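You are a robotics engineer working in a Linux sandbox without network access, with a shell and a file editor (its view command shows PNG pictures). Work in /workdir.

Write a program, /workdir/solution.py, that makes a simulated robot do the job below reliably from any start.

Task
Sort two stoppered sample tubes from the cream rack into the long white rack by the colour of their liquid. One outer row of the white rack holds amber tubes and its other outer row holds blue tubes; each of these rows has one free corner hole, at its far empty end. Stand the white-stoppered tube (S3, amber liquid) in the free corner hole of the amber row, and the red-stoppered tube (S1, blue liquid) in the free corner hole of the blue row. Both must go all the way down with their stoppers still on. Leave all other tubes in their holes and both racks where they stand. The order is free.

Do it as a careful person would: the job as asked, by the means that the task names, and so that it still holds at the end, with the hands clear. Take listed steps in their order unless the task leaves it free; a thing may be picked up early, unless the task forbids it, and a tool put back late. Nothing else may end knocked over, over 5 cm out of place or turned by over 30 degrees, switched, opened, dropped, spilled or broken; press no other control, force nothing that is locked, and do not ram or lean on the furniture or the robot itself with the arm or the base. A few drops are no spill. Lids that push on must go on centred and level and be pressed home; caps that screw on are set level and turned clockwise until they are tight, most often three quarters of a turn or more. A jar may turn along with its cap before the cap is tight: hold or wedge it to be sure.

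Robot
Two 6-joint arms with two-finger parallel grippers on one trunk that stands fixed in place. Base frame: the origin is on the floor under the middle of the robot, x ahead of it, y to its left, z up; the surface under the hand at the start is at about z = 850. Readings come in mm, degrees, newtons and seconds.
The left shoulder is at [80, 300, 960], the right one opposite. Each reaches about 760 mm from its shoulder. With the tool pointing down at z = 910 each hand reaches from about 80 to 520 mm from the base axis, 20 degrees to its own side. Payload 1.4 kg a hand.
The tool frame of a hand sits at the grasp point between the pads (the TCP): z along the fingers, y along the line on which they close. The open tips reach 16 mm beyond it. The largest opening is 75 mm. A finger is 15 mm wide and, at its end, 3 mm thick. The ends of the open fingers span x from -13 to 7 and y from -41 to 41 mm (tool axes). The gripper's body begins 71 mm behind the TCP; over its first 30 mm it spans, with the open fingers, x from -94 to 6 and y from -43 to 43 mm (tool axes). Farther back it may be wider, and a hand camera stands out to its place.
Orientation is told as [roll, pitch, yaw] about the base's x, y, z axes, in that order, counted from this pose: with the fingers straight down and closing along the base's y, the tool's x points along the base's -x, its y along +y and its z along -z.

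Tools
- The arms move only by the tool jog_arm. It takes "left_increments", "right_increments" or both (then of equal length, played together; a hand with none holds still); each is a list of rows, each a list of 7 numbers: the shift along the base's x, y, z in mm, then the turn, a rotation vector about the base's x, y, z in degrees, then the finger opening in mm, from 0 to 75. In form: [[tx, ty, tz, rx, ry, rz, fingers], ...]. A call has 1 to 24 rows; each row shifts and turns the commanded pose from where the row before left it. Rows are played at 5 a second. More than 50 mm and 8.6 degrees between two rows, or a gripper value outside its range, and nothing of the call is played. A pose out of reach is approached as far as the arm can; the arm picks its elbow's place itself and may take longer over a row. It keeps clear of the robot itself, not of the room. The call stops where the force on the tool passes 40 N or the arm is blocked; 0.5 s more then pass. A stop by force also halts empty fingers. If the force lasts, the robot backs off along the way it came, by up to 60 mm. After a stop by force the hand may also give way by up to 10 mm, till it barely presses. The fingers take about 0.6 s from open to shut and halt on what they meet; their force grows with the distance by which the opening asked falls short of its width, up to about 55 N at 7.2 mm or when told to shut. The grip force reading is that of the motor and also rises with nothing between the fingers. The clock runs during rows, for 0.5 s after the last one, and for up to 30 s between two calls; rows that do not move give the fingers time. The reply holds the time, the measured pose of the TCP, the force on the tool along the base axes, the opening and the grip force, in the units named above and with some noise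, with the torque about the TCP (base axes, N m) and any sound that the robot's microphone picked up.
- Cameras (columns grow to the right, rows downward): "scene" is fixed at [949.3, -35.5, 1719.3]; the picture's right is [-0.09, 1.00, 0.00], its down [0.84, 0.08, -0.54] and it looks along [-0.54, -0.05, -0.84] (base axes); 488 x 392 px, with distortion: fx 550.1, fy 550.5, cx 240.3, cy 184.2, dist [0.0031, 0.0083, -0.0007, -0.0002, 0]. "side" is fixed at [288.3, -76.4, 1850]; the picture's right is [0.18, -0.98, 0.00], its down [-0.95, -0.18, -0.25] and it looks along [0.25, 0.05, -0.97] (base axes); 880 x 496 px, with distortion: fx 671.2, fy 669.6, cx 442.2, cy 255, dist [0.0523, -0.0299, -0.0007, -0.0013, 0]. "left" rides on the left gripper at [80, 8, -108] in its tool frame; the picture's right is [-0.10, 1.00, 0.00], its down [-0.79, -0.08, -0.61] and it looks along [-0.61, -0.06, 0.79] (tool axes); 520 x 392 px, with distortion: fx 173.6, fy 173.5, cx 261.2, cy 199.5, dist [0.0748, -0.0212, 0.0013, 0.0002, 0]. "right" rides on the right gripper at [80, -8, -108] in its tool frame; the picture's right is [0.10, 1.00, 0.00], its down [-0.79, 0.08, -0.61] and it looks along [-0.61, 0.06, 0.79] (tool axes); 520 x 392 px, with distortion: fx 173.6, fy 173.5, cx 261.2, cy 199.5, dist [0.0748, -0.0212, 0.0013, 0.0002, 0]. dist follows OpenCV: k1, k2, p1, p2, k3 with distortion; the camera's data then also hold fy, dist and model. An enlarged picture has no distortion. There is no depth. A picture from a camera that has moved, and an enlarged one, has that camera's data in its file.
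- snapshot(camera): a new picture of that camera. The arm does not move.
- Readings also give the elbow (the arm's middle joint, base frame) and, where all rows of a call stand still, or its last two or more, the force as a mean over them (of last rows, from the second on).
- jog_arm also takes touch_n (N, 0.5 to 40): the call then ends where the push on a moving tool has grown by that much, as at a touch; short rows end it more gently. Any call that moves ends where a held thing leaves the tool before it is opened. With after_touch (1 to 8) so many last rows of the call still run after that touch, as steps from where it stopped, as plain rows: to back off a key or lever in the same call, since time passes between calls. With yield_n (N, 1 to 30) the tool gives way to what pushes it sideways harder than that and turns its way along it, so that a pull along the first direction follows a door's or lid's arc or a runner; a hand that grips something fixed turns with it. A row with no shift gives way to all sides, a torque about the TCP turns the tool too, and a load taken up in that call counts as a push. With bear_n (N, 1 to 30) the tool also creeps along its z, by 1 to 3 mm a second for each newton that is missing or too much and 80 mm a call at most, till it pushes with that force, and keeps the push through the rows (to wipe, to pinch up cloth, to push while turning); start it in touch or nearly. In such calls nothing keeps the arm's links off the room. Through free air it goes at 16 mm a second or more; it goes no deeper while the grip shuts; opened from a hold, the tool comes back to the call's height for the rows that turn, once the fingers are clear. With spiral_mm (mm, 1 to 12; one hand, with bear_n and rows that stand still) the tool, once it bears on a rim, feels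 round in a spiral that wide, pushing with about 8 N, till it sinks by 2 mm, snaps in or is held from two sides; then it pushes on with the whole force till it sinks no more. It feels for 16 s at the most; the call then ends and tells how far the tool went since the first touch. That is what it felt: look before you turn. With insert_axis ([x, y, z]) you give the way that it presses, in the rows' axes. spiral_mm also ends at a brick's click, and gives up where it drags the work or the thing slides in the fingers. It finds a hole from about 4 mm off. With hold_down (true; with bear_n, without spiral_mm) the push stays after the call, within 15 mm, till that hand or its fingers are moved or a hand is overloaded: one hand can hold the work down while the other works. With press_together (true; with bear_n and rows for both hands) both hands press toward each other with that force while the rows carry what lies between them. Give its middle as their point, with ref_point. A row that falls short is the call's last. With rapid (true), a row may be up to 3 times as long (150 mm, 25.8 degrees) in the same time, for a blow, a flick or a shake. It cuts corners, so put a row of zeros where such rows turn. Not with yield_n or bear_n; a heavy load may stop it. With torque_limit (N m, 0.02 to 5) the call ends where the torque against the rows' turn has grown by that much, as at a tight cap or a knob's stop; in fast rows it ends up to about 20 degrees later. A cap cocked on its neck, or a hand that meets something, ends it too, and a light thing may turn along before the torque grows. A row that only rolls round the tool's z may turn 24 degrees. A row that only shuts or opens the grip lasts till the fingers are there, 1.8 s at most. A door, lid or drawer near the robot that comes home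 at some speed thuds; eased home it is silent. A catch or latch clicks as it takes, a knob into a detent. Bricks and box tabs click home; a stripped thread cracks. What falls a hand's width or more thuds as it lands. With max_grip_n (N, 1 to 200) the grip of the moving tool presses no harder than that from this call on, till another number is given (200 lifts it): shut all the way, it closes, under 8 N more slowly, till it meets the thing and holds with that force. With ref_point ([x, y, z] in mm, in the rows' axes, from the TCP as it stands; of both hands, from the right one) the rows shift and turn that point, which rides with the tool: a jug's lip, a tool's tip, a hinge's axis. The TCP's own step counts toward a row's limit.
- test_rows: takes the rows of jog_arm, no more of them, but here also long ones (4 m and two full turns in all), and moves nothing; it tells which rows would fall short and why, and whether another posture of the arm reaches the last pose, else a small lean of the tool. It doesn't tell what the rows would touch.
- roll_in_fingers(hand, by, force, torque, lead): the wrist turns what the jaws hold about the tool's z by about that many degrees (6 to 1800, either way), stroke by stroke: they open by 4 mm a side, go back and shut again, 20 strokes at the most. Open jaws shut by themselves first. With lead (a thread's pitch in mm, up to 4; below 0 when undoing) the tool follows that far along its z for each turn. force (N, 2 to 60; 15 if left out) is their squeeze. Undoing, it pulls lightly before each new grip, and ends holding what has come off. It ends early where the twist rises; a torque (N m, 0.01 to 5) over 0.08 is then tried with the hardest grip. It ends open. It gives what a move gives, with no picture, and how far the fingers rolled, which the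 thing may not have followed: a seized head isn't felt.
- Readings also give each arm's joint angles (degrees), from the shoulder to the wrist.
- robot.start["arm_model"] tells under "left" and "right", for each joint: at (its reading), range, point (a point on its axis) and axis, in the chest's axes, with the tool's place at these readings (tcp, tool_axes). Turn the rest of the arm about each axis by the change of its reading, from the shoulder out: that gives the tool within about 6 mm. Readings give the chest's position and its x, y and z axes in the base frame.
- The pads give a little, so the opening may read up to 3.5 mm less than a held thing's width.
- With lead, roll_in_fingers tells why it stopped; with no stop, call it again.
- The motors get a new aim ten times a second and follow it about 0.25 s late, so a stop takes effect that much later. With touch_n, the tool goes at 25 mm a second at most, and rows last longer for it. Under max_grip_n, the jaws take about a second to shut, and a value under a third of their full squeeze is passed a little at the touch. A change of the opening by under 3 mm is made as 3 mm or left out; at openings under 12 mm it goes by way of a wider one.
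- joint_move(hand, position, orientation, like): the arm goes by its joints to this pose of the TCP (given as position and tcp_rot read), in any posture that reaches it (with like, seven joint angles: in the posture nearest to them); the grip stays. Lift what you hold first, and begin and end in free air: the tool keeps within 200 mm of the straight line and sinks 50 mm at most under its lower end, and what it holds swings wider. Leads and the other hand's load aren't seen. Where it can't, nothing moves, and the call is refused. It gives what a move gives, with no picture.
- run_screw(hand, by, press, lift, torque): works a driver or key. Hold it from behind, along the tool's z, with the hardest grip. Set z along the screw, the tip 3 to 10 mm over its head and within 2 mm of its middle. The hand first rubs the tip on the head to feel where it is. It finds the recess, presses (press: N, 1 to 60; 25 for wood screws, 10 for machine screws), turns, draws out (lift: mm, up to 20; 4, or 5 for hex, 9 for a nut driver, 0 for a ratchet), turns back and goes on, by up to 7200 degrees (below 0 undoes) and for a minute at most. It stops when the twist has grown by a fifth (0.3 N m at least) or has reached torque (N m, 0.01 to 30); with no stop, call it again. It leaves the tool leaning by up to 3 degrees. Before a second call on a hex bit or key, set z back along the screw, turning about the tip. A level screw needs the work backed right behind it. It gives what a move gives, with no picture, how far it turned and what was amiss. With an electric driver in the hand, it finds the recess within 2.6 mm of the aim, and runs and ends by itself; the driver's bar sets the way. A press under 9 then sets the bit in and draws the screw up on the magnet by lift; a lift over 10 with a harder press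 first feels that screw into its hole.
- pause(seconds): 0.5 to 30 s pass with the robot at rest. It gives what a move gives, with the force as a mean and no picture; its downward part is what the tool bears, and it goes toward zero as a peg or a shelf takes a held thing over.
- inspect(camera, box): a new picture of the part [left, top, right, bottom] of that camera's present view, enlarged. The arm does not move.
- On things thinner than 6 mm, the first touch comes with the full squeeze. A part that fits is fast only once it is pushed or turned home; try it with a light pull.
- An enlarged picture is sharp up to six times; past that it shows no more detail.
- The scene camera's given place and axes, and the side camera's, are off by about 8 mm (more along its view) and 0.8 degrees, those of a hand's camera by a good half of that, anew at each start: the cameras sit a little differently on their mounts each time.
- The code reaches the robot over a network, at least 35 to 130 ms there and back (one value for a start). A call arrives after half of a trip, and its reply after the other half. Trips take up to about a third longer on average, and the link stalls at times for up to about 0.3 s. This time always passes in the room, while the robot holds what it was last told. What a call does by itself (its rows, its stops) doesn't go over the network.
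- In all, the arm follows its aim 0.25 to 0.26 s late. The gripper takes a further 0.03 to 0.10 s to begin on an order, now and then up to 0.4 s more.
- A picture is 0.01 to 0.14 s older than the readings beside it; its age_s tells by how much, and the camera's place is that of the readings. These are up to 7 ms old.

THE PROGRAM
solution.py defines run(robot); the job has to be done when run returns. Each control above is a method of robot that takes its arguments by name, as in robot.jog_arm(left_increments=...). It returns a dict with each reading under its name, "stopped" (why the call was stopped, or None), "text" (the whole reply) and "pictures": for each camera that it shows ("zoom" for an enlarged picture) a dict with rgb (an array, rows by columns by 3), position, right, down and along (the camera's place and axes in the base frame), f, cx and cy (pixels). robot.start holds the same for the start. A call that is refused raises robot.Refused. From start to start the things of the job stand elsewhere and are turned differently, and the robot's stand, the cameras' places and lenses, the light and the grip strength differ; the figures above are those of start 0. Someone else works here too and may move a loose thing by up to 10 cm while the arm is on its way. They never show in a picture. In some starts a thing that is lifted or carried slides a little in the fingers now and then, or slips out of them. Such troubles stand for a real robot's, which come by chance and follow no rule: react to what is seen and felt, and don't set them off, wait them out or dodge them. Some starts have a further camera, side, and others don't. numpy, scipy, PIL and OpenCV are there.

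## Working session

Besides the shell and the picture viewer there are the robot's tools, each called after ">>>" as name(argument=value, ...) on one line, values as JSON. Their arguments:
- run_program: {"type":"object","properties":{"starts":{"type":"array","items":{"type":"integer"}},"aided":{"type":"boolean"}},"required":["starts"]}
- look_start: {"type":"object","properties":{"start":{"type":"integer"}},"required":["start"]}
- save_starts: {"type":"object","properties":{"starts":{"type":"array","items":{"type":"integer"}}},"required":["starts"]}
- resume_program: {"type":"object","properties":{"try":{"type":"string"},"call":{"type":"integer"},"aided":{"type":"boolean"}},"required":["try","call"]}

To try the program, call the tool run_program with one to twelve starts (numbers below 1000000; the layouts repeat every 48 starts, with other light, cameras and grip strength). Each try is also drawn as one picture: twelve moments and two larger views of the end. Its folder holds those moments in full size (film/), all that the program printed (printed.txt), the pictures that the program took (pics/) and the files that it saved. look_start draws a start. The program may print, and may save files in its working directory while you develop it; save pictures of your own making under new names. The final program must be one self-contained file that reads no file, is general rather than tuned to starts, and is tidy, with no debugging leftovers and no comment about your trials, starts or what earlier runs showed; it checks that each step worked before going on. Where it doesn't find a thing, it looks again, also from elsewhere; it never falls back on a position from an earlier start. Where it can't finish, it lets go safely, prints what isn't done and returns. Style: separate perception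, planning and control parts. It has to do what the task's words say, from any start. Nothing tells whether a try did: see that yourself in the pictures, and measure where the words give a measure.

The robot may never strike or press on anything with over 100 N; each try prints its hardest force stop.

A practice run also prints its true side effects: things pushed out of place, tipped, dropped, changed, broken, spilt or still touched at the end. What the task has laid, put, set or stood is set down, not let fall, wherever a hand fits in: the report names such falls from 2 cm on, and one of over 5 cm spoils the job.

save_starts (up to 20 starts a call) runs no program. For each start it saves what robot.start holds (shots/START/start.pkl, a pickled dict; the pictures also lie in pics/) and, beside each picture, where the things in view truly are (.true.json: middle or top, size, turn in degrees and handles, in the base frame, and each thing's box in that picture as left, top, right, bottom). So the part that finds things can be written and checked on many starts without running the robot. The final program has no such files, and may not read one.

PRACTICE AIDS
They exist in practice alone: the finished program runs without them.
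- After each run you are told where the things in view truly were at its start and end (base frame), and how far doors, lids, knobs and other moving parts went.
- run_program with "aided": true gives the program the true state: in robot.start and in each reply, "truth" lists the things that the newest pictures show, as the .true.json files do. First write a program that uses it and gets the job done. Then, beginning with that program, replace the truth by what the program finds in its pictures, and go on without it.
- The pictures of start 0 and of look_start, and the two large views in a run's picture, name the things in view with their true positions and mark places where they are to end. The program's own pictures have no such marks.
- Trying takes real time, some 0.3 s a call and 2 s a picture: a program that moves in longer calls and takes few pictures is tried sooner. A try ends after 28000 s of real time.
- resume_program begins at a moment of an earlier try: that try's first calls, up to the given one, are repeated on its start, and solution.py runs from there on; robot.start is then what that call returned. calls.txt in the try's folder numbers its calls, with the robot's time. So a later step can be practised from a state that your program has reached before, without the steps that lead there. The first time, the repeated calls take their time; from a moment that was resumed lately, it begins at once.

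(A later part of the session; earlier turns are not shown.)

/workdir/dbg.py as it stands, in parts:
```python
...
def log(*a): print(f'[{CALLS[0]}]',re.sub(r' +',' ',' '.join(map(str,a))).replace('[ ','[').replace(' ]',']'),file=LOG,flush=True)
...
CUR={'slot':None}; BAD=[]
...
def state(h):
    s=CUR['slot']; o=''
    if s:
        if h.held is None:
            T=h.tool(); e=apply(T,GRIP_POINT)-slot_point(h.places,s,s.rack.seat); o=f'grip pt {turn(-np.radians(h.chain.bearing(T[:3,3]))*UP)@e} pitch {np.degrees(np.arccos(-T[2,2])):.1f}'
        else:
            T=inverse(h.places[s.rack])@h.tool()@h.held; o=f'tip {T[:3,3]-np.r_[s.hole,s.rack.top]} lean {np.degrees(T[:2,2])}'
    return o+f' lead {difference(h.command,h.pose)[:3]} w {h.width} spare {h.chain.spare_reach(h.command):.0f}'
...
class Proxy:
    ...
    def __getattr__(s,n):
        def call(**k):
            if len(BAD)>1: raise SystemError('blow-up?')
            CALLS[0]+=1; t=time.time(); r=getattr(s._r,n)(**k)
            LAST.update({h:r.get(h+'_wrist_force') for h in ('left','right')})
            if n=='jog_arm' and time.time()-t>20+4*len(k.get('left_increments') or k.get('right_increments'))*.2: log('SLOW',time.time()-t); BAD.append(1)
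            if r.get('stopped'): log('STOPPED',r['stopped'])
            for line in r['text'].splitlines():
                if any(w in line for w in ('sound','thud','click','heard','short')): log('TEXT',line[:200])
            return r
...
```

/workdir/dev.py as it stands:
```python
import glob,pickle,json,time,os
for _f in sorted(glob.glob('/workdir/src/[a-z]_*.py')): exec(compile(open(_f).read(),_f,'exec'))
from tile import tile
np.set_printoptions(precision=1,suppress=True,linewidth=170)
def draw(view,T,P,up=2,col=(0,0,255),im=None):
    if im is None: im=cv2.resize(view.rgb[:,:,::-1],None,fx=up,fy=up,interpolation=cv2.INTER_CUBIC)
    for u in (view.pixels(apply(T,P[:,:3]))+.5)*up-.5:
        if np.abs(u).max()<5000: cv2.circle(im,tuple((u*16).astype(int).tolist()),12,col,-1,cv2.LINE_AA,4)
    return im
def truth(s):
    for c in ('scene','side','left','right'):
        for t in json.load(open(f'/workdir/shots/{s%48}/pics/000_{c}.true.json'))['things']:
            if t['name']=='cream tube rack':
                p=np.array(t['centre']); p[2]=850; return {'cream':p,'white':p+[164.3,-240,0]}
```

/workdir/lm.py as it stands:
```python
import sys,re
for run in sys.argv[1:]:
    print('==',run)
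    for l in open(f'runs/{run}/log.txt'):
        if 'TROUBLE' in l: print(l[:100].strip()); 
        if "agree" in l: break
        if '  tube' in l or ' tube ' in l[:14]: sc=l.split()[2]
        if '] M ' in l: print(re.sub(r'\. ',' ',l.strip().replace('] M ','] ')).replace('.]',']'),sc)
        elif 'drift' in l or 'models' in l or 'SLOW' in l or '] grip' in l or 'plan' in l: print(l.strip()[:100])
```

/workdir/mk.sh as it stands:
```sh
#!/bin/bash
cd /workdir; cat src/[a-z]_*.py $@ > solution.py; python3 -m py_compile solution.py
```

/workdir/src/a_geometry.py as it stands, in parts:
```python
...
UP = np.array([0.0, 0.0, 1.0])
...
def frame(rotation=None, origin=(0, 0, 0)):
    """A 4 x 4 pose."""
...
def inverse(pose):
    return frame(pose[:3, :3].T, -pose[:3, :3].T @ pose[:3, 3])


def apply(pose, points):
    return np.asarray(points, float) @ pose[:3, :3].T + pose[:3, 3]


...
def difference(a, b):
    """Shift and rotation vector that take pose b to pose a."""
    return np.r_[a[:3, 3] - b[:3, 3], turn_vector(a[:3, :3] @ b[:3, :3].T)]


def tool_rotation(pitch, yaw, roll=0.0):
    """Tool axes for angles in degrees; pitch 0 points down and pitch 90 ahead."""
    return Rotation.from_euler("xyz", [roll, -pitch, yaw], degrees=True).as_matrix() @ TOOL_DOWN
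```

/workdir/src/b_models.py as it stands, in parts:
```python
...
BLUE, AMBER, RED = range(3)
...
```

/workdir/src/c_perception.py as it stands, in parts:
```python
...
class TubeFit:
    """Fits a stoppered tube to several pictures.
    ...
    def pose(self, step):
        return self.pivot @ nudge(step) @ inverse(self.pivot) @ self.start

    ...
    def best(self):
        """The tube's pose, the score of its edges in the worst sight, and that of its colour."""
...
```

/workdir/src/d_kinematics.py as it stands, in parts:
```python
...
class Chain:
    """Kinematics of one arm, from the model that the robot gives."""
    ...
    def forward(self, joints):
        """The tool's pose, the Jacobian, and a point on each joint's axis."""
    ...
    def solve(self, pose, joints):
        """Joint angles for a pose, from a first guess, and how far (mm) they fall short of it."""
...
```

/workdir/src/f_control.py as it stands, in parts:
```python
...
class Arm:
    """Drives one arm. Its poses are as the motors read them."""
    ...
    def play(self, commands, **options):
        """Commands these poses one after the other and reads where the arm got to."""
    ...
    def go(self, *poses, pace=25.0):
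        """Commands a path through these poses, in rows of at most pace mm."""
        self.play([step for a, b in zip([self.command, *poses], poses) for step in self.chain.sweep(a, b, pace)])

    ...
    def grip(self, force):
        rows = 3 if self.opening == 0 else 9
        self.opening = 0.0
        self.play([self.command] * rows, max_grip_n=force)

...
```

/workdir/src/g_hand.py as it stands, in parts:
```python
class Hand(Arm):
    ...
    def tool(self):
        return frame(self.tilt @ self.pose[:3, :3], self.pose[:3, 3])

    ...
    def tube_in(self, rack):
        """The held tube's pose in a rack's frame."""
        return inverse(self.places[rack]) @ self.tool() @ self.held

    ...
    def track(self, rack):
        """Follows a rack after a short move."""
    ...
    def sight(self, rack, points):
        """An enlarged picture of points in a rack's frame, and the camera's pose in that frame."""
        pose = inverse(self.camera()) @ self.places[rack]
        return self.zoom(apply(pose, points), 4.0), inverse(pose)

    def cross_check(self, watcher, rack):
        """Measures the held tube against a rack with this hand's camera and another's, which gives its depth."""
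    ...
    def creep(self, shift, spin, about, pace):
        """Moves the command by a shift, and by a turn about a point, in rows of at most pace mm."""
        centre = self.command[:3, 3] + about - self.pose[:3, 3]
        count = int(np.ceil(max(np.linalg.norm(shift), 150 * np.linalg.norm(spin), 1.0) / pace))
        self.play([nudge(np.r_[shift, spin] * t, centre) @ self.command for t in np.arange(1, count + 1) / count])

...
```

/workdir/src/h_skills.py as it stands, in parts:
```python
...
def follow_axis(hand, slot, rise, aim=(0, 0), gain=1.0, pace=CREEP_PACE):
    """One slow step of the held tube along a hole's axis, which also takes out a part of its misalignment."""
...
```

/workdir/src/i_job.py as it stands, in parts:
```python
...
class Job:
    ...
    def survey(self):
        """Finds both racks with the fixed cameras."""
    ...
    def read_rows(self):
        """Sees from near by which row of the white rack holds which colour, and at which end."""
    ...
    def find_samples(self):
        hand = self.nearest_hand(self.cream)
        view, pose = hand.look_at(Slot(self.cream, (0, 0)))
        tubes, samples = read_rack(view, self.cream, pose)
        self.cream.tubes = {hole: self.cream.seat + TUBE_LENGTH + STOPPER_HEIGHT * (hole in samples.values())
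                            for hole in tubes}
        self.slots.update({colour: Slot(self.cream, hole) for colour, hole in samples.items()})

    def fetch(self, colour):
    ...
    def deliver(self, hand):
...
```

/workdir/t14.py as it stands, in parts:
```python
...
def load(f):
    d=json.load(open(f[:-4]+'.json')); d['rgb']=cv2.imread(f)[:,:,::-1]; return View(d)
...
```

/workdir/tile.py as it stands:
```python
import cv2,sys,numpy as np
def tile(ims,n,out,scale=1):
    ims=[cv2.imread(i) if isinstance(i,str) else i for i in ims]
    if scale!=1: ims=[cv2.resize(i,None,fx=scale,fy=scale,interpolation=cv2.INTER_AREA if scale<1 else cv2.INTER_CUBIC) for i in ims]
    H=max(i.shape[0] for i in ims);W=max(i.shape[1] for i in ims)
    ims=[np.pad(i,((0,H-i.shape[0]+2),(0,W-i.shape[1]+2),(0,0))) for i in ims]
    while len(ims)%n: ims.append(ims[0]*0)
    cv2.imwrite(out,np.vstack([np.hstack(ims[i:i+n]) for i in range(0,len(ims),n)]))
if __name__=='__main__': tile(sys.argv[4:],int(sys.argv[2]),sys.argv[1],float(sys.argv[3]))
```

View /workdir/v/a.png

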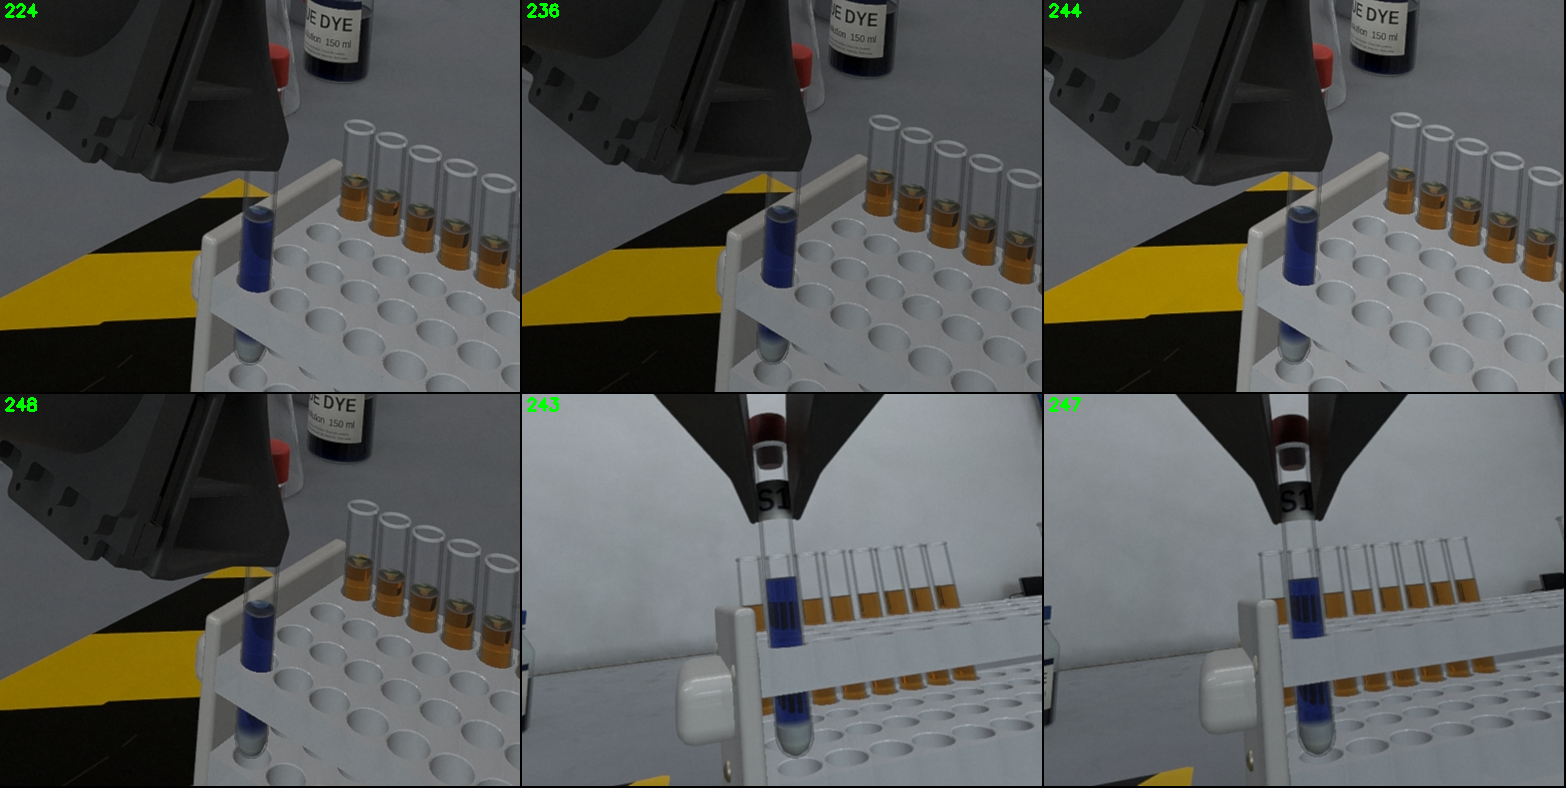

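```bash
cd /workdir; for r in 0 26 29 30; do python3 lm.py 023_start$r | grep -v -E "cream|models|plan|drift|white" | sed -e 's/tcp \[[^]]*\]//' -e 's/ plate \[[^]]*\]//' | awk '/^==/||/TROU/||/SLOW/{print;next} /centre/{c=1} c&&/down/{print} /\(1, 0\)|\(-1, 0\)|\(0, 1\)|\(0, -1\)/{n++; if(n%4==3)print}' ; done
```

```text
== 023_start0
[143] (1, 0) z -20.1 tip [0.6 0.7] grip [1.7 0.9]  lead [2.9 0.6 -2.9] w 11.5 0.56
[159] (-1, 0) z -26.3 tip [-0.8 -0.3] grip [-0 -0.2]  lead [-3 -0.1 3.1] w 11.5 0.62
[175] (0, 1) z -22.9 tip [0 0.9] grip [0.7 1.1]  lead [0.8 2.7 -0] w 11.5 0.61
[191] (0, -1) z -25.7 tip [-0.7 -0.3] grip [0.2 -0.1]  lead [0.1 -1.8 2.7] w 11.5 0.63
[209] down z -25.1 tip [0.6 0.2] grip [0.9 0.3]  lead [-0.4 0.2 0] w 11.5 0.64
[213] down z -30.1 tip [0.4 -0.1] grip [-0.1 0]  lead [0.2 0.2 2.8] w 11.5 0.59
[217] down z -30.9 tip [-0.1 0] grip [-0.2 -0.1]  lead [0.1 0.5 1.2] w 11.5 0.57
[221] down z -31.4 tip [0.7 -0] grip [-0.1 0]  lead [0.2 0.5 -0.7] w 11.5 0.6
[225] down z -32.4 tip [-0.2 -0.1] grip [-0.4 -0.2]  lead [0.7 0.3 -2.2] w 11.5 0.56
[229] down z -32.0 tip [0.6 0] grip [-0.2 0]  lead [0.8 0.5 -4.6] w 11.5 0.53
[233] down z -32.0 tip [0.4 0.2] grip [-0.1 0]  lead [1 -0.2 -6.4] w 11.5 0.57
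[237] down z -32.2 tip [-0.2 0.2] grip [-0.6 -0.1]  lead [0.6 0.6 -8.1] w 11.5 0.59
[241] down z -34.7 tip [0.2 -0.1] grip [-0.5 -0]  lead [0.8 0.8 -8.5] w 11.5 0.42
[245] down z -36.3 tip [0.7 -0] grip [-0.2 -0.2]  lead [0.6 0.9 -7.3] w 11.5 0.43
[249] down z -32.4 tip [0.8 0.3] grip [0.2 0.8]  lead [0.6 0.9 -7.4] w 11.5 0.36
[253] TROUBLE the two cameras don't agree on the tube None
== 023_start26
[148] (1, 0) z -14.3 tip [-0.4 -0.2] grip [1 -0.7]  lead [3.5 -0.8 -2.2] w 11.5 0.55
[164] (-1, 0) z -20.3 tip [-3.4 -0.3] grip [-1.3 -0.6]  lead [-3.1 0.2 3.2] w 11.5 0.49
[180] (0, 1) z -19.0 tip [-2.3 -0.5] grip [-0.5 -0.4]  lead [-0.1 1.7 2.4] w 11.5 0.5
[196] (0, -1) z -15.0 tip [-1.4 -1.7] grip [-0.4 -2.1]  lead [0.6 -2.5 -0.9] w 11.5 0.54
[214] down z -19.9 tip [-1.6 -2.3] grip [-0.6 -1.8]  lead [0.1 1.6 1.1] w 11.5 0.44
[218] down z -24.5 tip [-2 -1.3] grip [-1.2 -1]  lead [1.2 1.8 3] w 11.5 0.41
[222] down z -24.1 tip [-1.4 -1.4] grip [-0.9 -1]  lead [1.5 2 0.1] w 11.5 0.41
[226] down z -25.4 tip [-0.3 -1.1] grip [-0.3 -0.8]  lead [1.2 2.4 -1.2] w 11.5 0.38
[230] down z -27.1 tip [-0.5 -0.8] grip [-0 -0.9]  lead [1.6 3.1 -2] w 11.5 0.38
[234] down z -28.9 tip [-1.4 -0.6] grip [-0.9 -0.7]  lead [1.8 3.8 -3.3] w 11.5 0.37
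[238] TROUBLE the two cameras don't agree on the tube None
== 023_start29
[144] (1, 0) z -11.7 tip [1.5 -0.2] grip [1.5 -0.3]  lead [1.4 -1.9 -4.8] w 11.4 0.47
[160] (-1, 0) z -22.1 tip [0.1 1.1] grip [-1.8 0.7]  lead [-2.7 -0.5 4.7] w 11.4 0.41
[176] (0, 1) z -18.1 tip [2.2 0.4] grip [-1.2 0.3]  lead [-0.1 1.5 1.4] w 11.4 0.42
[192] (0, -1) z -15.4 tip [2.1 -0.8] grip [-1.1 -0.9]  lead [1.2 -3.4 -0.8] w 11.4 0.38
[210] down z -12.7 tip [1.2 -0.8] grip [-1.1 -1.1]  lead [1.3 -0.1 -5.1] w 11.4 0.43
[214] down z -12.8 tip [1.2 -0.7] grip [-0.5 -0.3]  lead [1 -0.3 -7.3] w 11.4 0.46
[218] down z -13.1 tip [1.4 -0.7] grip [-0.3 -0.1]  lead [1.1 -0.3 -9.3] w 11.4 0.41
[222] down z -18.6 tip [1.7 -0.6] grip [0.2 -0.1]  lead [0.8 0.4 -5.9] w 11.4 0.39
[226] TROUBLE the two cameras don't agree on the tube None
== 023_start30
[19] TROUBLE neither hand reaches both holes None
[169] (1, 0) z -12.7 tip [0.4 0.2] grip [1.8 -0.5]  lead [1.6 -3.2 -4.6] w 11.8 0.49
[185] (-1, 0) z -24.1 tip [-1.3 0.6] grip [-1.1 0.5]  lead [-3.8 -3.1 6.1] w 11.8 0.42
[201] (0, 1) z -21.5 tip [-0.4 0.5] grip [-0.7 0.3]  lead [-0.4 -1 3.5] w 11.8 0.42
[217] (0, -1) z -13.4 tip [1 -0.7] grip [0.5 -1.1]  lead [-0.5 -5.6 -3.6] w 11.8 0.48
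[235] down z -19.8 tip [-0.5 -0.2] grip [-0.7 -0.6]  lead [-0.4 -2 -0.1] w 11.8 0.4
[239] down z -20.5 tip [-0.5 -0.6] grip [-0.4 -1]  lead [-0.9 -2.1 -2] w 11.8 0.4
[243] down z -25.0 tip [-0.8 -0.5] grip [-0.6 -0.8]  lead [-0.2 -1.9 0.3] w 11.8 0.36
[247] down z -27.9 tip [-0 -0.3] grip [0.3 -0.9]  lead [-0.7 -1.4 -0.2] w 11.8 0.41
[251] TROUBLE the two cameras don't agree on the tube None
```

```bash
cd /workdir; ls runs/023_start12 runs/023_start12/film | head -30; sed -n 222,246p runs/023_start12/calls.txt | cut -c1-260; cat kin.py | head -30
```

```text
runs/023_start12:
calls.txt
film
film.png
log.txt
pics
printed.txt
solution.py

runs/023_start12/film:
00_0s.png
01_17s.png
02_31s.png
03_46s.png
04_66s.png
05_84s.png
06_95s.png
07_112s.png
08_132s.png
09_157s.png
10_175s.png
11_198s.png
222 172.6 s inspect
223 172.8 s inspect
224 173.0 s inspect
225 174.7 s jog_arm
226 174.8 s inspect
227 175.1 s inspect
228 175.3 s inspect
229 177.0 s jog_arm
230 177.2 s inspect
231 177.4 s inspect
232 177.6 s inspect
233 179.3 s jog_arm
234 179.4 s inspect
235 179.7 s inspect
236 179.8 s inspect
237 181.6 s jog_arm
238 181.7 s inspect
239 181.9 s inspect
240 182.1 s inspect
241 183.8 s jog_arm
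242 183.9 s inspect
243 184.2 s inspect
244 184.4 s inspect
245 186.1 s jog_arm
246 186.3 s inspect
import numpy as np, cv2
from scipy.spatial.transform import Rotation as Rot
R0=np.diag([-1.,1.,-1.])
def rotvec(v): return cv2.Rodrigues(np.asarray(v,float).reshape(3,1))[0]
def logrot(R): return Rot.from_matrix(R).as_rotvec()
def rpy2R(r): return Rot.from_euler('xyz',r,degrees=True).as_matrix()@R0
def toolR(pitch,yaw): return rpy2R([0,-pitch,yaw])
def ortho(R):
    u,_,v=np.linalg.svd(R); return u@v
class Chain:
    def __init__(s,start,hand):
        m=start['arm_model'][hand]; k=[i for i,r in enumerate(m['range']) if r[1]>r[0]]
        s.k=k; A=np.array(start['chest axes']).T; c=np.array(start['chest position'])
        s.at=np.radians(np.array(m['at'])[k]); s.lim=np.radians(np.array(m['range'])[k])
        s.pt=np.array(m['point'])[k]@A.T+c; ax=np.array(m['axis'])[k]@A.T; s.ax=ax/np.linalg.norm(ax,axis=1)[:,None]
        s.p0=A@np.array(m['tcp'])+c; s.R0=ortho(A@np.array(m['tool_axes']).T)
    def fk(s,q,jac=False):
        R=np.eye(3);t=np.zeros(3);P=[];X=[]
        for i in range(6):
            P.append(R@s.pt[i]+t);X.append(R@s.ax[i])
            Ri=rotvec(s.ax[i]*(q[i]-s.at[i])); t=t+R@(s.pt[i]-Ri@s.pt[i]); R=R@Ri
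        p=R@s.p0+t; Rt=R@s.R0
        if not jac: return p,Rt
        P=np.array(P);X=np.array(X)
        return p,Rt,np.vstack([np.cross(X,p-P).T,X.T])
    def ik(s,p,R,q=None,it=60):
        q=s.at.copy() if q is None else q.copy()
        W=np.array([1,1,1,200,200,200.])
        for _ in range(it):
            pp,RR,J=s.fk(q,True); e=np.r_[p-pp,logrot(R@RR.T)]*W
```

```bash
cd /workdir; cat > exp12.py <<'EOF'

import pickle
def run(robot):
    OUT=[]; rng=np.random.default_rng(1)
    for side,sgn in (('left',1),('right',-1)):
        arm=Arm(robot,side); last={}
        class R:
            start=robot.start
            def jog_arm(s,**k): last['r']=robot.jog_arm(**k); return last['r']
        arm.robot=R()
        def rec(tag):
            r=last['r']; OUT.append(dict(tag=tag,side=side,cmd=arm.command,pose=arm.pose,q=r[side+'_joint angles'],f=r[side+'_wrist_force'],t=r[side+'_wrist_torque'],time=r['time_s']))
        arm.go(frame(None,60*UP)@arm.command)
        for radius,pitch in ((520,70),(680,76)):
            arm.go(frame(tool_rotation(pitch,-5*sgn),arm.chain.base+(radius,-40*sgn,1120)))
            for k in range(20): arm.go(frame(None,-2*UP)@arm.command,pace=.8); rec(f'down{radius}')
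            for k in range(3): arm.play([arm.command]*10); rec(f'rest{radius}')
            for k in range(14): arm.go(frame(None,2*UP)@arm.command,pace=.8); rec(f'up{radius}')
            q=arm.chain.solve(arm.command,arm.chain.home)[0]
            for j in range(6):
                for d in [1]*5+[-1]*10+[1]*5:
                    q[j]+=d*np.radians((.2,.2,.25,.4,.5,.5)[j]); arm.go(arm.chain.pose(q),pace=.8); rec(f'joint{j}_{radius}')
        arm.go(frame(tool_rotation(70,20*sgn),arm.chain.base+(400,140*sgn,1120)))
    pickle.dump((OUT,{k:v for k,v in robot.start.items() if k!='pictures'}),open('out.pkl','wb'))
EOF
./mk.sh exp12.py
```

```text
(no output)
```

>>> run_program(starts=[12,4])

```text
start 12: the program ran to its end; ended at 786 s after 636 calls; force stops 0; side effects: none; picture: runs/024_start12/film.png
truly, at the start (base frame, mm): sample tube middle [487.0, 251.0, 905.0], turned -90.0 degrees; white rack back row hole 15 top [697.0, -109.0, 887.0], turned -90.0 degrees; sample tube middle [487.0, 303.0, 905.0], turned -90.0 degrees; white rack front row hole 1 top [631.0, 103.0, 887.0], turned -90.0 degrees; tube stopper middle [487.0, 303.0, 957.0], turned -90.0 degrees; tube stopper middle [487.0, 251.0, 957.0], turned -90.0 degrees; cream tube rack middle [500.0, 237.0, 881.0], turned -90.0 degrees; glass test tube middle [512.0, 276.0, 905.0], turned -90.0 degrees; glass test tube middle [512.0, 225.0, 905.0], turned -90.0 degrees; blank tube middle [487.0, 173.0, 905.0], turned -90.0 degrees; glass test tube middle [633.0, -109.0, 937.0], turned -90.0 degrees; glass test tube middle [633.0, -94.0, 937.0], turned -90.0 degrees; glass test tube middle [633.0, -79.0, 937.0], turned -90.0 degrees; glass test tube middle [633.0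, -64.0, 937.0], turned -90.0 degrees; glass test tube middle [632.0, -48.0, 937.0], turned -90.0 degrees; glass test tube middle [632.0, -33.0, 937.0], turned -90.0 degrees
truly, at the end (base frame, mm): sample tube middle [487.0, 251.0, 905.0], turned -90.0 degrees; white rack back row hole 15 top [697.0, -109.0, 887.0], turned -90.0 degrees; sample tube middle [487.0, 303.0, 905.0], turned -90.0 degrees; white rack front row hole 1 top [631.0, 103.0, 887.0], turned -90.0 degrees; tube stopper middle [487.0, 303.0, 957.0], turned -90.0 degrees; tube stopper middle [487.0, 251.0, 957.0], turned -90.0 degrees; glass test tube middle [512.0, 276.0, 905.0], turned -90.0 degrees; glass test tube middle [512.0, 225.0, 905.0], turned -90.0 degrees; cream tube rack middle [500.0, 237.0, 881.0], turned -90.0 degrees; vortex mixer speed dial middle [628.0, 598.0, 883.0], turned to 0.0 degrees (shut 0.0, open 140.0); controller power switch middle [687.0, -594.0, 913.0], turned to -9.0 degrees (shut -9.0, open 9.0); blank tube middle [487.0, 173.0, 905.0], turned -90.0 degrees; vortex mixer mode dial middle [628.0, 653.0, 883.0], turned to 50.0 degrees (shut 0.0, open 100.0); vortex mixer cup middle [727.0, 625.0, 951.0], slid to -0.0 (shut 0.0, open 3.0); controller test button middle [685.0, -659.0, 909.0], slid to -0.0 (shut 0.0, open 2.0); vortex mixer middle [715.0, 625.0, 893.0], turned -90.0 degrees
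truly, parts that move: vortex mixer speed dial turns from 0 (shut) to 140 (open) degrees: 0 at the start, 0 to 0 on the way, 0 at the end; controller power switch turns from -9 (shut) to 9 (open) degrees: -9 at the start, -9 to -9 on the way, -9 at the end; vortex mixer mode dial turns from 0 (shut) to 100 (open) degrees: 50 at the start, 50 to 50 on the way, 50 at the end; vortex mixer cup slides from 0 (shut) to 3 (open) mm: -0 at the start, -0 to -0 on the way, -0 at the end; controller test button slides from 0 (shut) to 2 (open) mm: -0 at the start, -0 to -0 on the way, -0 at the end

start 4: the program ran to its end; ended at 729 s after 636 calls; force stops 0; side effects: none; picture: runs/024_start4/film.png
truly, at the start (base frame, mm): sample tube middle [437.0, 77.0, 905.0], turned -90.0 degrees; white rack back row hole 15 top [647.0, -283.0, 887.0], turned -90.0 degrees; sample tube middle [437.0, 129.0, 905.0], turned -90.0 degrees; white rack front row hole 1 top [581.0, -71.0, 887.0], turned -90.0 degrees; tube stopper middle [437.0, 129.0, 957.0], turned -90.0 degrees; glass test tube middle [583.0, -283.0, 937.0], turned -90.0 degrees; glass test tube middle [583.0, -268.0, 937.0], turned -90.0 degrees; glass test tube middle [583.0, -253.0, 937.0], turned -90.0 degrees; glass test tube middle [583.0, -238.0, 937.0], turned -90.0 degrees; glass test tube middle [582.0, -222.0, 937.0], turned -90.0 degrees; glass test tube middle [462.0, 102.0, 905.0], turned -90.0 degrees; glass test tube middle [582.0, -207.0, 937.0], turned -90.0 degrees; glass test tube middle [582.0, -192.0, 937.0], turned -90.0 degrees; tube stopper middle [437.0, 77.0, 957.0], turned -90.0 degrees; cream tube rack middle [450.0, 63.0, 881.0], turned -90.0 degrees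; white test tube rack middle [614.0, -168.0, 908.0], turned -90.0 degrees
truly, at the end (base frame, mm): sample tube middle [437.0, 77.0, 905.0], turned -90.0 degrees; white rack back row hole 15 top [647.0, -283.0, 887.0], turned -90.0 degrees; sample tube middle [437.0, 129.0, 905.0], turned -90.0 degrees; white rack front row hole 1 top [581.0, -71.0, 887.0], turned -90.0 degrees; glass test tube middle [583.0, -283.0, 937.0], turned -90.0 degrees; glass test tube middle [583.0, -268.0, 937.0], turned -90.0 degrees; controller power switch middle [637.0, -544.0, 913.0], turned to -9.0 degrees (shut -9.0, open 9.0); glass test tube middle [583.0, -253.0, 937.0], turned -90.0 degrees; glass test tube middle [583.0, -238.0, 937.0], turned -90.0 degrees; glass test tube middle [582.0, -222.0, 937.0], turned -90.0 degrees; controller test button middle [635.0, -609.0, 909.0], slid to -0.0 (shut 0.0, open 2.0); glass test tube middle [582.0, -207.0, 937.0], turned -90.0 degrees; vortex mixer speed dial middle [578.0, 648.0, 883.0], turned to 0.0 degrees (shut 0.0, open 140.0); glass test tube middle [582.0, -192.0, 937.0], turned -90.0 degrees; tube stopper middle [437.0, 129.0, 957.0], turned -90.0 degrees; controller reset button middle [633.0, -654.0, 909.0], slid to -0.0 (shut 0.0, open 2.0)
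truly, parts that move: controller power switch turns from -9 (shut) to 9 (open) degrees: -9 at the start, -9 to -9 on the way, -9 at the end; controller test button slides from 0 (shut) to 2 (open) mm: -0 at the start, -0 to -0 on the way, -0 at the end; vortex mixer speed dial turns from 0 (shut) to 140 (open) degrees: 0 at the start, 0 to 0 on the way, 0 at the end; controller reset button slides from 0 (shut) to 2 (open) mm: -0 at the start, -0 to -0 on the way, -0 at the end
```

```bash
cd /workdir; cat > t22.py <<'EOF'
from dev import *
import sys
np.set_printoptions(precision=2,suppress=True,linewidth=200)
O,st=pickle.load(open(f'runs/024_start{sys.argv[1]}/out.pkl','rb')); side=sys.argv[2]; rad=sys.argv[3]
ch=Chain(st,side)
def ik(T,q):
    for _ in range(12):
        P,J,_=ch.forward(q); q=q+np.linalg.solve(J,difference(T,P))
    return q
R=[r for r in O if r['side']==side and r['tag'].endswith(rad)]
for r in R:
    q0=np.radians(r['q'])[ch.used]; r['qa']=ik(r['pose'],q0); r['qc']=ik(r['cmd'],q0); J=ch.forward(r['qa'])[1]
    r['tau']=J.T@np.r_[np.array(r['f'])/1000,r['t']]
for a,r in zip(R,R[1:]):
    if not r['tag'].startswith('joint'): print(r['tag'][:2],np.round(difference(r['pose'],a['pose'])[:3],1),'lead',np.round(difference(r['cmd'],r['pose'])[:3],1),np.degrees(r['qc']-r['qa'])[1:4],'dq',np.degrees(r['qa']-a['qa'])[1:4],'f',r['f'])
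for j in range(6):
    S=[r for r in R if r['tag'].startswith(f'joint{j}')]
    print(j,'lead',' '.join(f"{np.degrees(r['qc']-r['qa'])[j]:.2f}" for r in S))
    print(j,'  q ',' '.join(f"{np.degrees(r['qa']-S[0]['qa'])[j]:.2f}" for r in S))
L=np.array([r['qc']-r['qa'] for r in R]); T=np.array([r['tau'] for r in R])
print('K',[ (np.round(np.polyfit(L[:,j],T[:,j],1),2).tolist(),round(np.corrcoef(L[:,j],T[:,j])[0,1],2)) for j in range(6)])
EOF
python3 t22.py 12 left 520
```

```text
do [ 0.6 -0.4 -1.3] lead [ 1.2 -0.9 -5.2] [ 0.35  0.53 -0.58] dq [ 0.06  0.32 -0.47] f [0.9, -0.1, 1.1]
do [ 0.1 -0.1 -2.2] lead [ 1.1 -0.8 -5. ] [ 0.34  0.5  -0.53] dq [-0.02  0.52 -0.5 ] f [0.3, -0.5, 2.0]
do [-0.3  0.1 -4. ] lead [ 1.4 -0.9 -3. ] [ 0.34  0.21 -0.45] dq [-0.03  0.77 -0.55] f [0.1, 0.4, 2.0]
do [ 0.1  0.1 -1.3] lead [ 1.3 -1.  -3.7] [ 0.31  0.4  -0.61] dq [ 0.    0.29 -0.3 ] f [0.4, 0.5, 1.3]
do [ 0.4  0.1 -2.1] lead [ 0.9 -1.1 -3.6] [ 0.28  0.33 -0.41] dq [ 0.01  0.55 -0.66] f [2.2, -0.8, 2.8]
do [-0.1  0.1 -3. ] lead [ 1.  -1.2 -2.6] [ 0.27  0.2  -0.37] dq [-0.   0.6 -0.5] f [2.1, -0.7, 1.8]
do [ 0.1 -0.1 -2.2] lead [ 0.9 -1.1 -2.4] [ 0.25  0.17 -0.32] dq [ 0.01  0.49 -0.5 ] f [1.3, -0.5, 2.3]
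do [ 0.1 -0.2 -2. ] lead [ 0.8 -0.9 -2.4] [ 0.23  0.2  -0.33] dq [ 0.01  0.44 -0.45] f [1.5, -0.1, 1.9]
do [ 0.  -0.1 -2.4] lead [ 0.8 -0.8 -2. ] [ 0.23  0.1  -0.23] dq [-0.01  0.56 -0.55] f [2.0, 0.2, 2.1]
do [ 0.   0.2 -1.8] lead [ 0.8 -1.  -2.2] [ 0.19  0.28 -0.47] dq [ 0.04  0.28 -0.22] f [1.3, 0.6, 1.2]
do [ 0.  -0.1 -2. ] lead [ 0.8 -0.9 -2.2] [ 0.19  0.28 -0.47] dq [-0.    0.46 -0.45] f [1.9, 0.3, 1.4]
do [ 0.2  0.2 -1. ] lead [ 0.6 -1.1 -3.2] [ 0.25  0.27 -0.32] dq [-0.05  0.46 -0.6 ] f [-0.1, -0.6, 2.0]
do [ 0.  -0.3 -1.6] lead [ 0.6 -0.8 -3.6] [ 0.25  0.36 -0.41] dq [ 0.01  0.36 -0.36] f [4.7, 0.3, 3.0]
do [-0.1 -0.2 -3.4] lead [ 0.7 -0.6 -2.2] [ 0.27  0.03 -0.09] dq [-0.01  0.78 -0.77] f [3.5, 0.5, 3.6]
do [ 0.   0.6 -1.2] lead [ 0.7 -1.2 -3. ] [ 0.28  0.19 -0.27] dq [-0.    0.28 -0.27] f [2.0, -0.5, 1.3]
do [ 0.1 -0.7 -1.9] lead [ 0.6 -0.5 -3.1] [ 0.25  0.24 -0.3 ] dq [ 0.05  0.38 -0.43] f [-0.3, 0.0, 2.3]
do [-0.2 -0.1 -2.8] lead [ 0.8 -0.4 -2.3] [ 0.29  0.02 -0.11] dq [-0.02  0.65 -0.64] f [1.1, 0.4, 1.5]
do [ 0.   0.1 -1.9] lead [ 0.8 -0.5 -2.4] [ 0.3   0.04 -0.13] dq [ 0.02  0.41 -0.43] f [2.4, 0.4, 2.8]
do [ 0.  -0.1 -1.8] lead [ 0.8 -0.4 -2.6] [ 0.3   0.08 -0.18] dq [ 0.02  0.38 -0.41] f [0.4, 0.8, 2.7]
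re [ 0.   0.  -0.3] lead [ 0.8 -0.4 -2.3] [ 0.3   0.01 -0.11] dq [ 0.    0.06 -0.07] f [0.5, -0.5, 0.5]
re [-0.1 -0.1 -0.2] lead [ 0.9 -0.3 -2.1] [ 0.31 -0.05 -0.06] dq [-0.02  0.07 -0.05] f [0.4, 0.0, 1.7]
re [ 0.   0.  -0.2] lead [ 0.9 -0.3 -1.9] [ 0.31 -0.09 -0.02] dq [ 0.    0.04 -0.05] f [0.4, 0.4, 1.3]
up [0.  0.2 0.1] lead [ 0.9 -0.5  0. ] [ 0.29 -0.5   0.41] dq [-0.   -0.02  0.02] f [-1.1, 0.2, -0.1]
up [0.  0.5 0.3] lead [ 0.9 -1.   1.7] [ 0.27 -0.87  0.8 ] dq [-0.01 -0.05  0.07] f [-1.5, -0.5, -2.9]
up [ 0.  -0.4  1. ] lead [ 0.9 -0.6  2.7] [ 0.26 -1.08  1.02] dq [-0.01 -0.22  0.23] f [-3.2, 0.2, -1.8]
up [0.3 0.1 3.2] lead [ 0.6 -0.7  1.5] [ 0.26 -0.89  0.93] dq [-0.02 -0.63  0.54] f [-2.9, -0.3, -1.6]
up [-0.2 -0.5  1.1] lead [ 0.8 -0.2  2.4] [ 0.25 -1.    0.95] dq [-0.   -0.33  0.43] f [-3.3, 0.1, -2.4]
up [0.4 0.4 1.9] lead [ 0.4 -0.6  2.5] [ 0.17 -0.93  0.96] dq [ 0.06 -0.51  0.44] f [-3.8, -0.3, -3.0]
up [0.  0.2 2.2] lead [ 0.4 -0.8  2.3] [ 0.18 -0.9   0.92] dq [-0.02 -0.48  0.5 ] f [-3.0, -0.7, -2.4]
up [0.  0.3 2. ] lead [ 0.4 -1.1  2.3] [ 0.19 -0.91  0.92] dq [-0.02 -0.44  0.45] f [-4.1, 0.4, -2.3]
up [ 0.2 -0.5  2.5] lead [ 0.2 -0.6  1.8] [ 0.15 -0.75  0.8 ] dq [ 0.05 -0.62  0.58] f [-2.4, 0.9, -3.3]
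up [-0.5  0.1  0.6] lead [ 0.7 -0.7  3.2] [ 0.17 -0.92  0.75] dq [-0.02 -0.28  0.5 ] f [-2.8, 0.4, -2.6]
up [ 0.2 -0.5  2.8] lead [ 0.5 -0.2  2.4] [ 0.17 -0.82  0.76] dq [ 0.01 -0.56  0.45] f [-2.5, 0.4, -2.0]
up [0.2 0.3 3.2] lead [ 0.3 -0.5  1.2] [ 0.18 -0.65  0.67] dq [-0.   -0.64  0.54] f [-3.7, -0.3, -2.3]
up [ 0.  -0.2  2.1] lead [ 0.3 -0.3  1.1] [ 0.18 -0.62  0.65] dq [ 0.01 -0.49  0.48] f [-3.6, 1.2, -3.3]
up [0.  0.1 1.7] lead [ 0.3 -0.4  1.4] [ 0.19 -0.7   0.71] dq [ 0.01 -0.4   0.39] f [-2.9, 1.0, -2.7]
0 lead 0.08 0.14 0.21 -0.03 0.17 0.07 0.02 -0.05 -0.11 0.03 -0.08 -0.10 -0.10 -0.18 -0.29 -0.20 -0.06 0.06 0.20 0.04
0   q  0.00 0.15 0.28 0.72 0.71 0.61 0.47 0.33 0.20 -0.15 -0.24 -0.41 -0.62 -0.73 -0.83 -0.72 -0.65 -0.57 -0.51 -0.16
1 lead 0.32 0.50 0.63 0.68 0.47 0.26 0.05 -0.09 -0.28 -0.47 -0.65 -0.55 -0.58 -0.53 -0.73 -0.45 -0.24 -0.10 0.11 0.27
1   q  0.00 0.02 0.09 0.23 0.65 0.65 0.66 0.61 0.60 0.59 0.57 0.27 0.09 -0.15 -0.15 -0.24 -0.25 -0.19 -0.19 -0.15
2 lead -0.00 0.22 -0.23 -0.08 -0.09 -0.34 -0.54 -0.36 -0.61 -0.34 -0.36 -0.22 -0.12 -0.13 0.02 0.28 0.08 0.40 0.35 0.49
2   q  0.00 0.03 0.72 0.82 1.09 1.08 1.04 0.60 0.60 0.09 -0.14 -0.53 -0.89 -1.13 -1.52 -1.53 -1.08 -1.15 -0.85 -0.74
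3 lead 0.14 0.54 0.26 0.44 0.78 0.26 0.02 -0.13 -0.52 -0.32 0.01 -0.39 -0.50 -0.34 -0.70 -0.32 0.09 0.34 0.57 0.18
3   q  0.00 -0.00 0.68 0.90 0.96 1.08 0.92 0.67 0.67 0.06 -0.67 -0.67 -0.96 -1.52 -1.56 -1.54 -1.55 -1.40 -1.23 -0.44
4 lead -0.06 -0.05 0.05 0.01 -0.17 -0.36 -0.36 -0.09 -0.21 -0.30 -0.52 -0.14 -0.33 -0.39 -0.47 -0.14 0.43 0.06 0.52 0.39
4   q  0.00 0.50 0.90 1.44 2.11 1.80 1.31 0.54 0.16 -0.26 -0.54 -1.42 -1.73 -2.16 -2.59 -2.41 -2.48 -1.61 -1.57 -0.94
5 lead 0.35 0.45 0.25 0.35 0.27 -0.21 -0.23 -0.24 -0.37 -0.38 -0.29 -0.50 -0.25 -0.36 -0.36 0.10 0.27 0.33 -0.02 0.47
5   q  0.00 0.40 1.11 1.50 2.08 2.06 1.58 1.10 0.72 0.23 -0.36 -0.65 -1.40 -1.78 -2.28 -2.25 -1.91 -1.47 -0.62 -0.61
K [([-21.81, -0.05], np.float64(-0.1)), ([-35.7, 0.09], np.float64(-0.2)), ([-116.42, -0.25], np.float64(-0.6)), ([29.07, 0.02], np.float64(0.31)), ([2.53, 0.02], np.float64(0.08)), ([-5.75, -0.01], np.float64(-0.38))]
```

```bash
cd /workdir; cat > exp13.py <<'EOF'

# ---- experiment: feather grip, map the obstacles
TR={}
def slide(hand,slot):
    rack=slot.rack; tube=hand.tube_in(rack)
    s=hand.sight(rack,apply(tube,np.outer((45,118),UP)))
    tube,e,_=TubeFit([s],hand.colour,tube,tube@frame(None,80*UP),(.15,.3,1.5,.006,.01,.001),rack.hidden).best()
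    hand.held=inverse(hand.tool())@hand.places[rack]@tube; return e
def show(hand,slot,tag,P):
    e=slide(hand,slot); T=hand.tube_in(slot.rack); h=np.r_[slot.hole,slot.rack.top]
    g=apply(inverse(hand.places[slot.rack])@hand.tool(),P)-h
    tr=LAST.get('truth') or []; tr=tr['things'] if isinstance(tr,dict) else tr
    t=[(x['centre'],x.get('tilt')) for x in tr if x['name']=='sample tube' and x['centre'][2]>930]
    log('M',tag,'z',round(T[2,3]-h[2],1),'slid',round(T[2,3]-h[2]-g[2]+80,1),'g',g[:2],'lead',difference(hand.command,hand.pose)[:3],'w',hand.width,t[:1],round(e,2))
    return T[2,3]-h[2],g
def step(hand,slot,g,aim,rise):
    R=hand.places[slot.rack][:3,:3]; e=np.array(aim)-g[:2]
    hand.creep(R@np.r_[.6*e,rise],np.zeros(3),hand.pose[:3,3],.8); hand.track(slot.rack)
def lower(hand,watcher,plan,slot,aim):
    CUR['slot']=slot; rack=slot.rack
    for goal in (18,7):
        hand.cross_check(watcher,rack)
        for _ in range(8):
            z=hand.tube_in(rack)[2,3]-rack.top
            if z<goal+1.5: break
            follow_axis(hand,slot,-min(5,(z-goal)*.6+.5))
    hand.cross_check(watcher,rack); log('M start',state(hand)); P=apply(hand.held,80*UP)
    hand.grip(1.0); hand.track(rack)
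    for aim in ((0,0),(1.5,0),(-1.5,0),(0,1.3),(0,-1.3)):
        z,g=show(hand,slot,str(aim),P); s0=z-g[2]
        for _ in range(32):
            if z<-42 or z-g[2]-s0>2: break
            step(hand,slot,g,aim if z<-9 else (0,0),-2.2); z,g=show(hand,slot,str(aim),P)
        for _ in range(9):
            if z>-21: break
            step(hand,slot,g,(0,0),5); z,g=show(hand,slot,'up',P)
    raise SystemExit
def work(self):
    self.survey(); self.read_rows(); self.find_samples()
    colour=AMBER if int(round(self.robot.start['truth_cy'])) in AMBER_AT else BLUE
    self.fetch(colour)
    try: self.deliver(self.plan.hand)
    except Trouble: raise SystemExit
Job.work=work
AMBER_AT=(63,423,325)
_run2=run
def run(robot):
    tr=robot.start['truth']; tr=tr['things'] if isinstance(tr,dict) else tr
    robot.start['truth_cy']=[t for t in tr if t['name']=='cream tube rack'][0]['centre'][1]
    try: _run2(robot)
    except SystemExit: pass
EOF
sed -i "s/            LAST.update({h:r.get(h+'_wrist_force') for h in ('left','right')})/            LAST.update({h:r.get(h+'_wrist_force') for h in ('left','right')}); LAST['truth']=r.get('truth')/" dbg.py
./mk.sh dbg.py exp13.py; grep -n "plan\|contents\|search\|cream \[" runs/023_start30/log.txt | head -12 | cut -c1-200
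```

```text
4:[10] search side cream None (array([466.4, 332.7, 855.1]), array([-0.5, -0.1, 179.8]))
6:[12] search side white None (array([628.5, 91.6, 860.7]), array([-0. , 0.7, -0.1]))
9:[19] l cream [0.79, 0.83] lead [-0.4 1.3 1.8] w 75.1 spare 188 place [448.1 322.5 854.1] tilt [0.6 1.9 0.]
10:[19] contents [[-13.0, -39.0], [-13.0, 13.0], [13.0, -65.0], [13.0, -13.0], [13.0, 13.0], [13.0, 65.0]] {0: [13.0, -65.0], 1: [13.0, -13.0]}
11:[19] plan left None
12:[19] plan right None
15:[23] search side cream None (array([466.3, 332.8, 854.9]), array([-0.5, -0.1, 179.8]))
17:[25] search side white None (array([627.7, 92.3, 846.8]), array([0.3, 0.8, -0.2]))
20:[32] l cream [0.86, 0.92] lead [0.5 1.3 0.6] w 75.1 spare 189 place [448.4 322.5 854.3] tilt [0.6 1.9 0.]
21:[32] contents [[-13.0, -39.0], [-13.0, 13.0], [13.0, -65.0], [13.0, -13.0], [13.0, 65.0]] {0: [13.0, -65.0], 1: [13.0, -13.0]}
22:[32] plan left (7, 68, 0, 8)
23:[32] plan right (57, 80, -16, 24)
```

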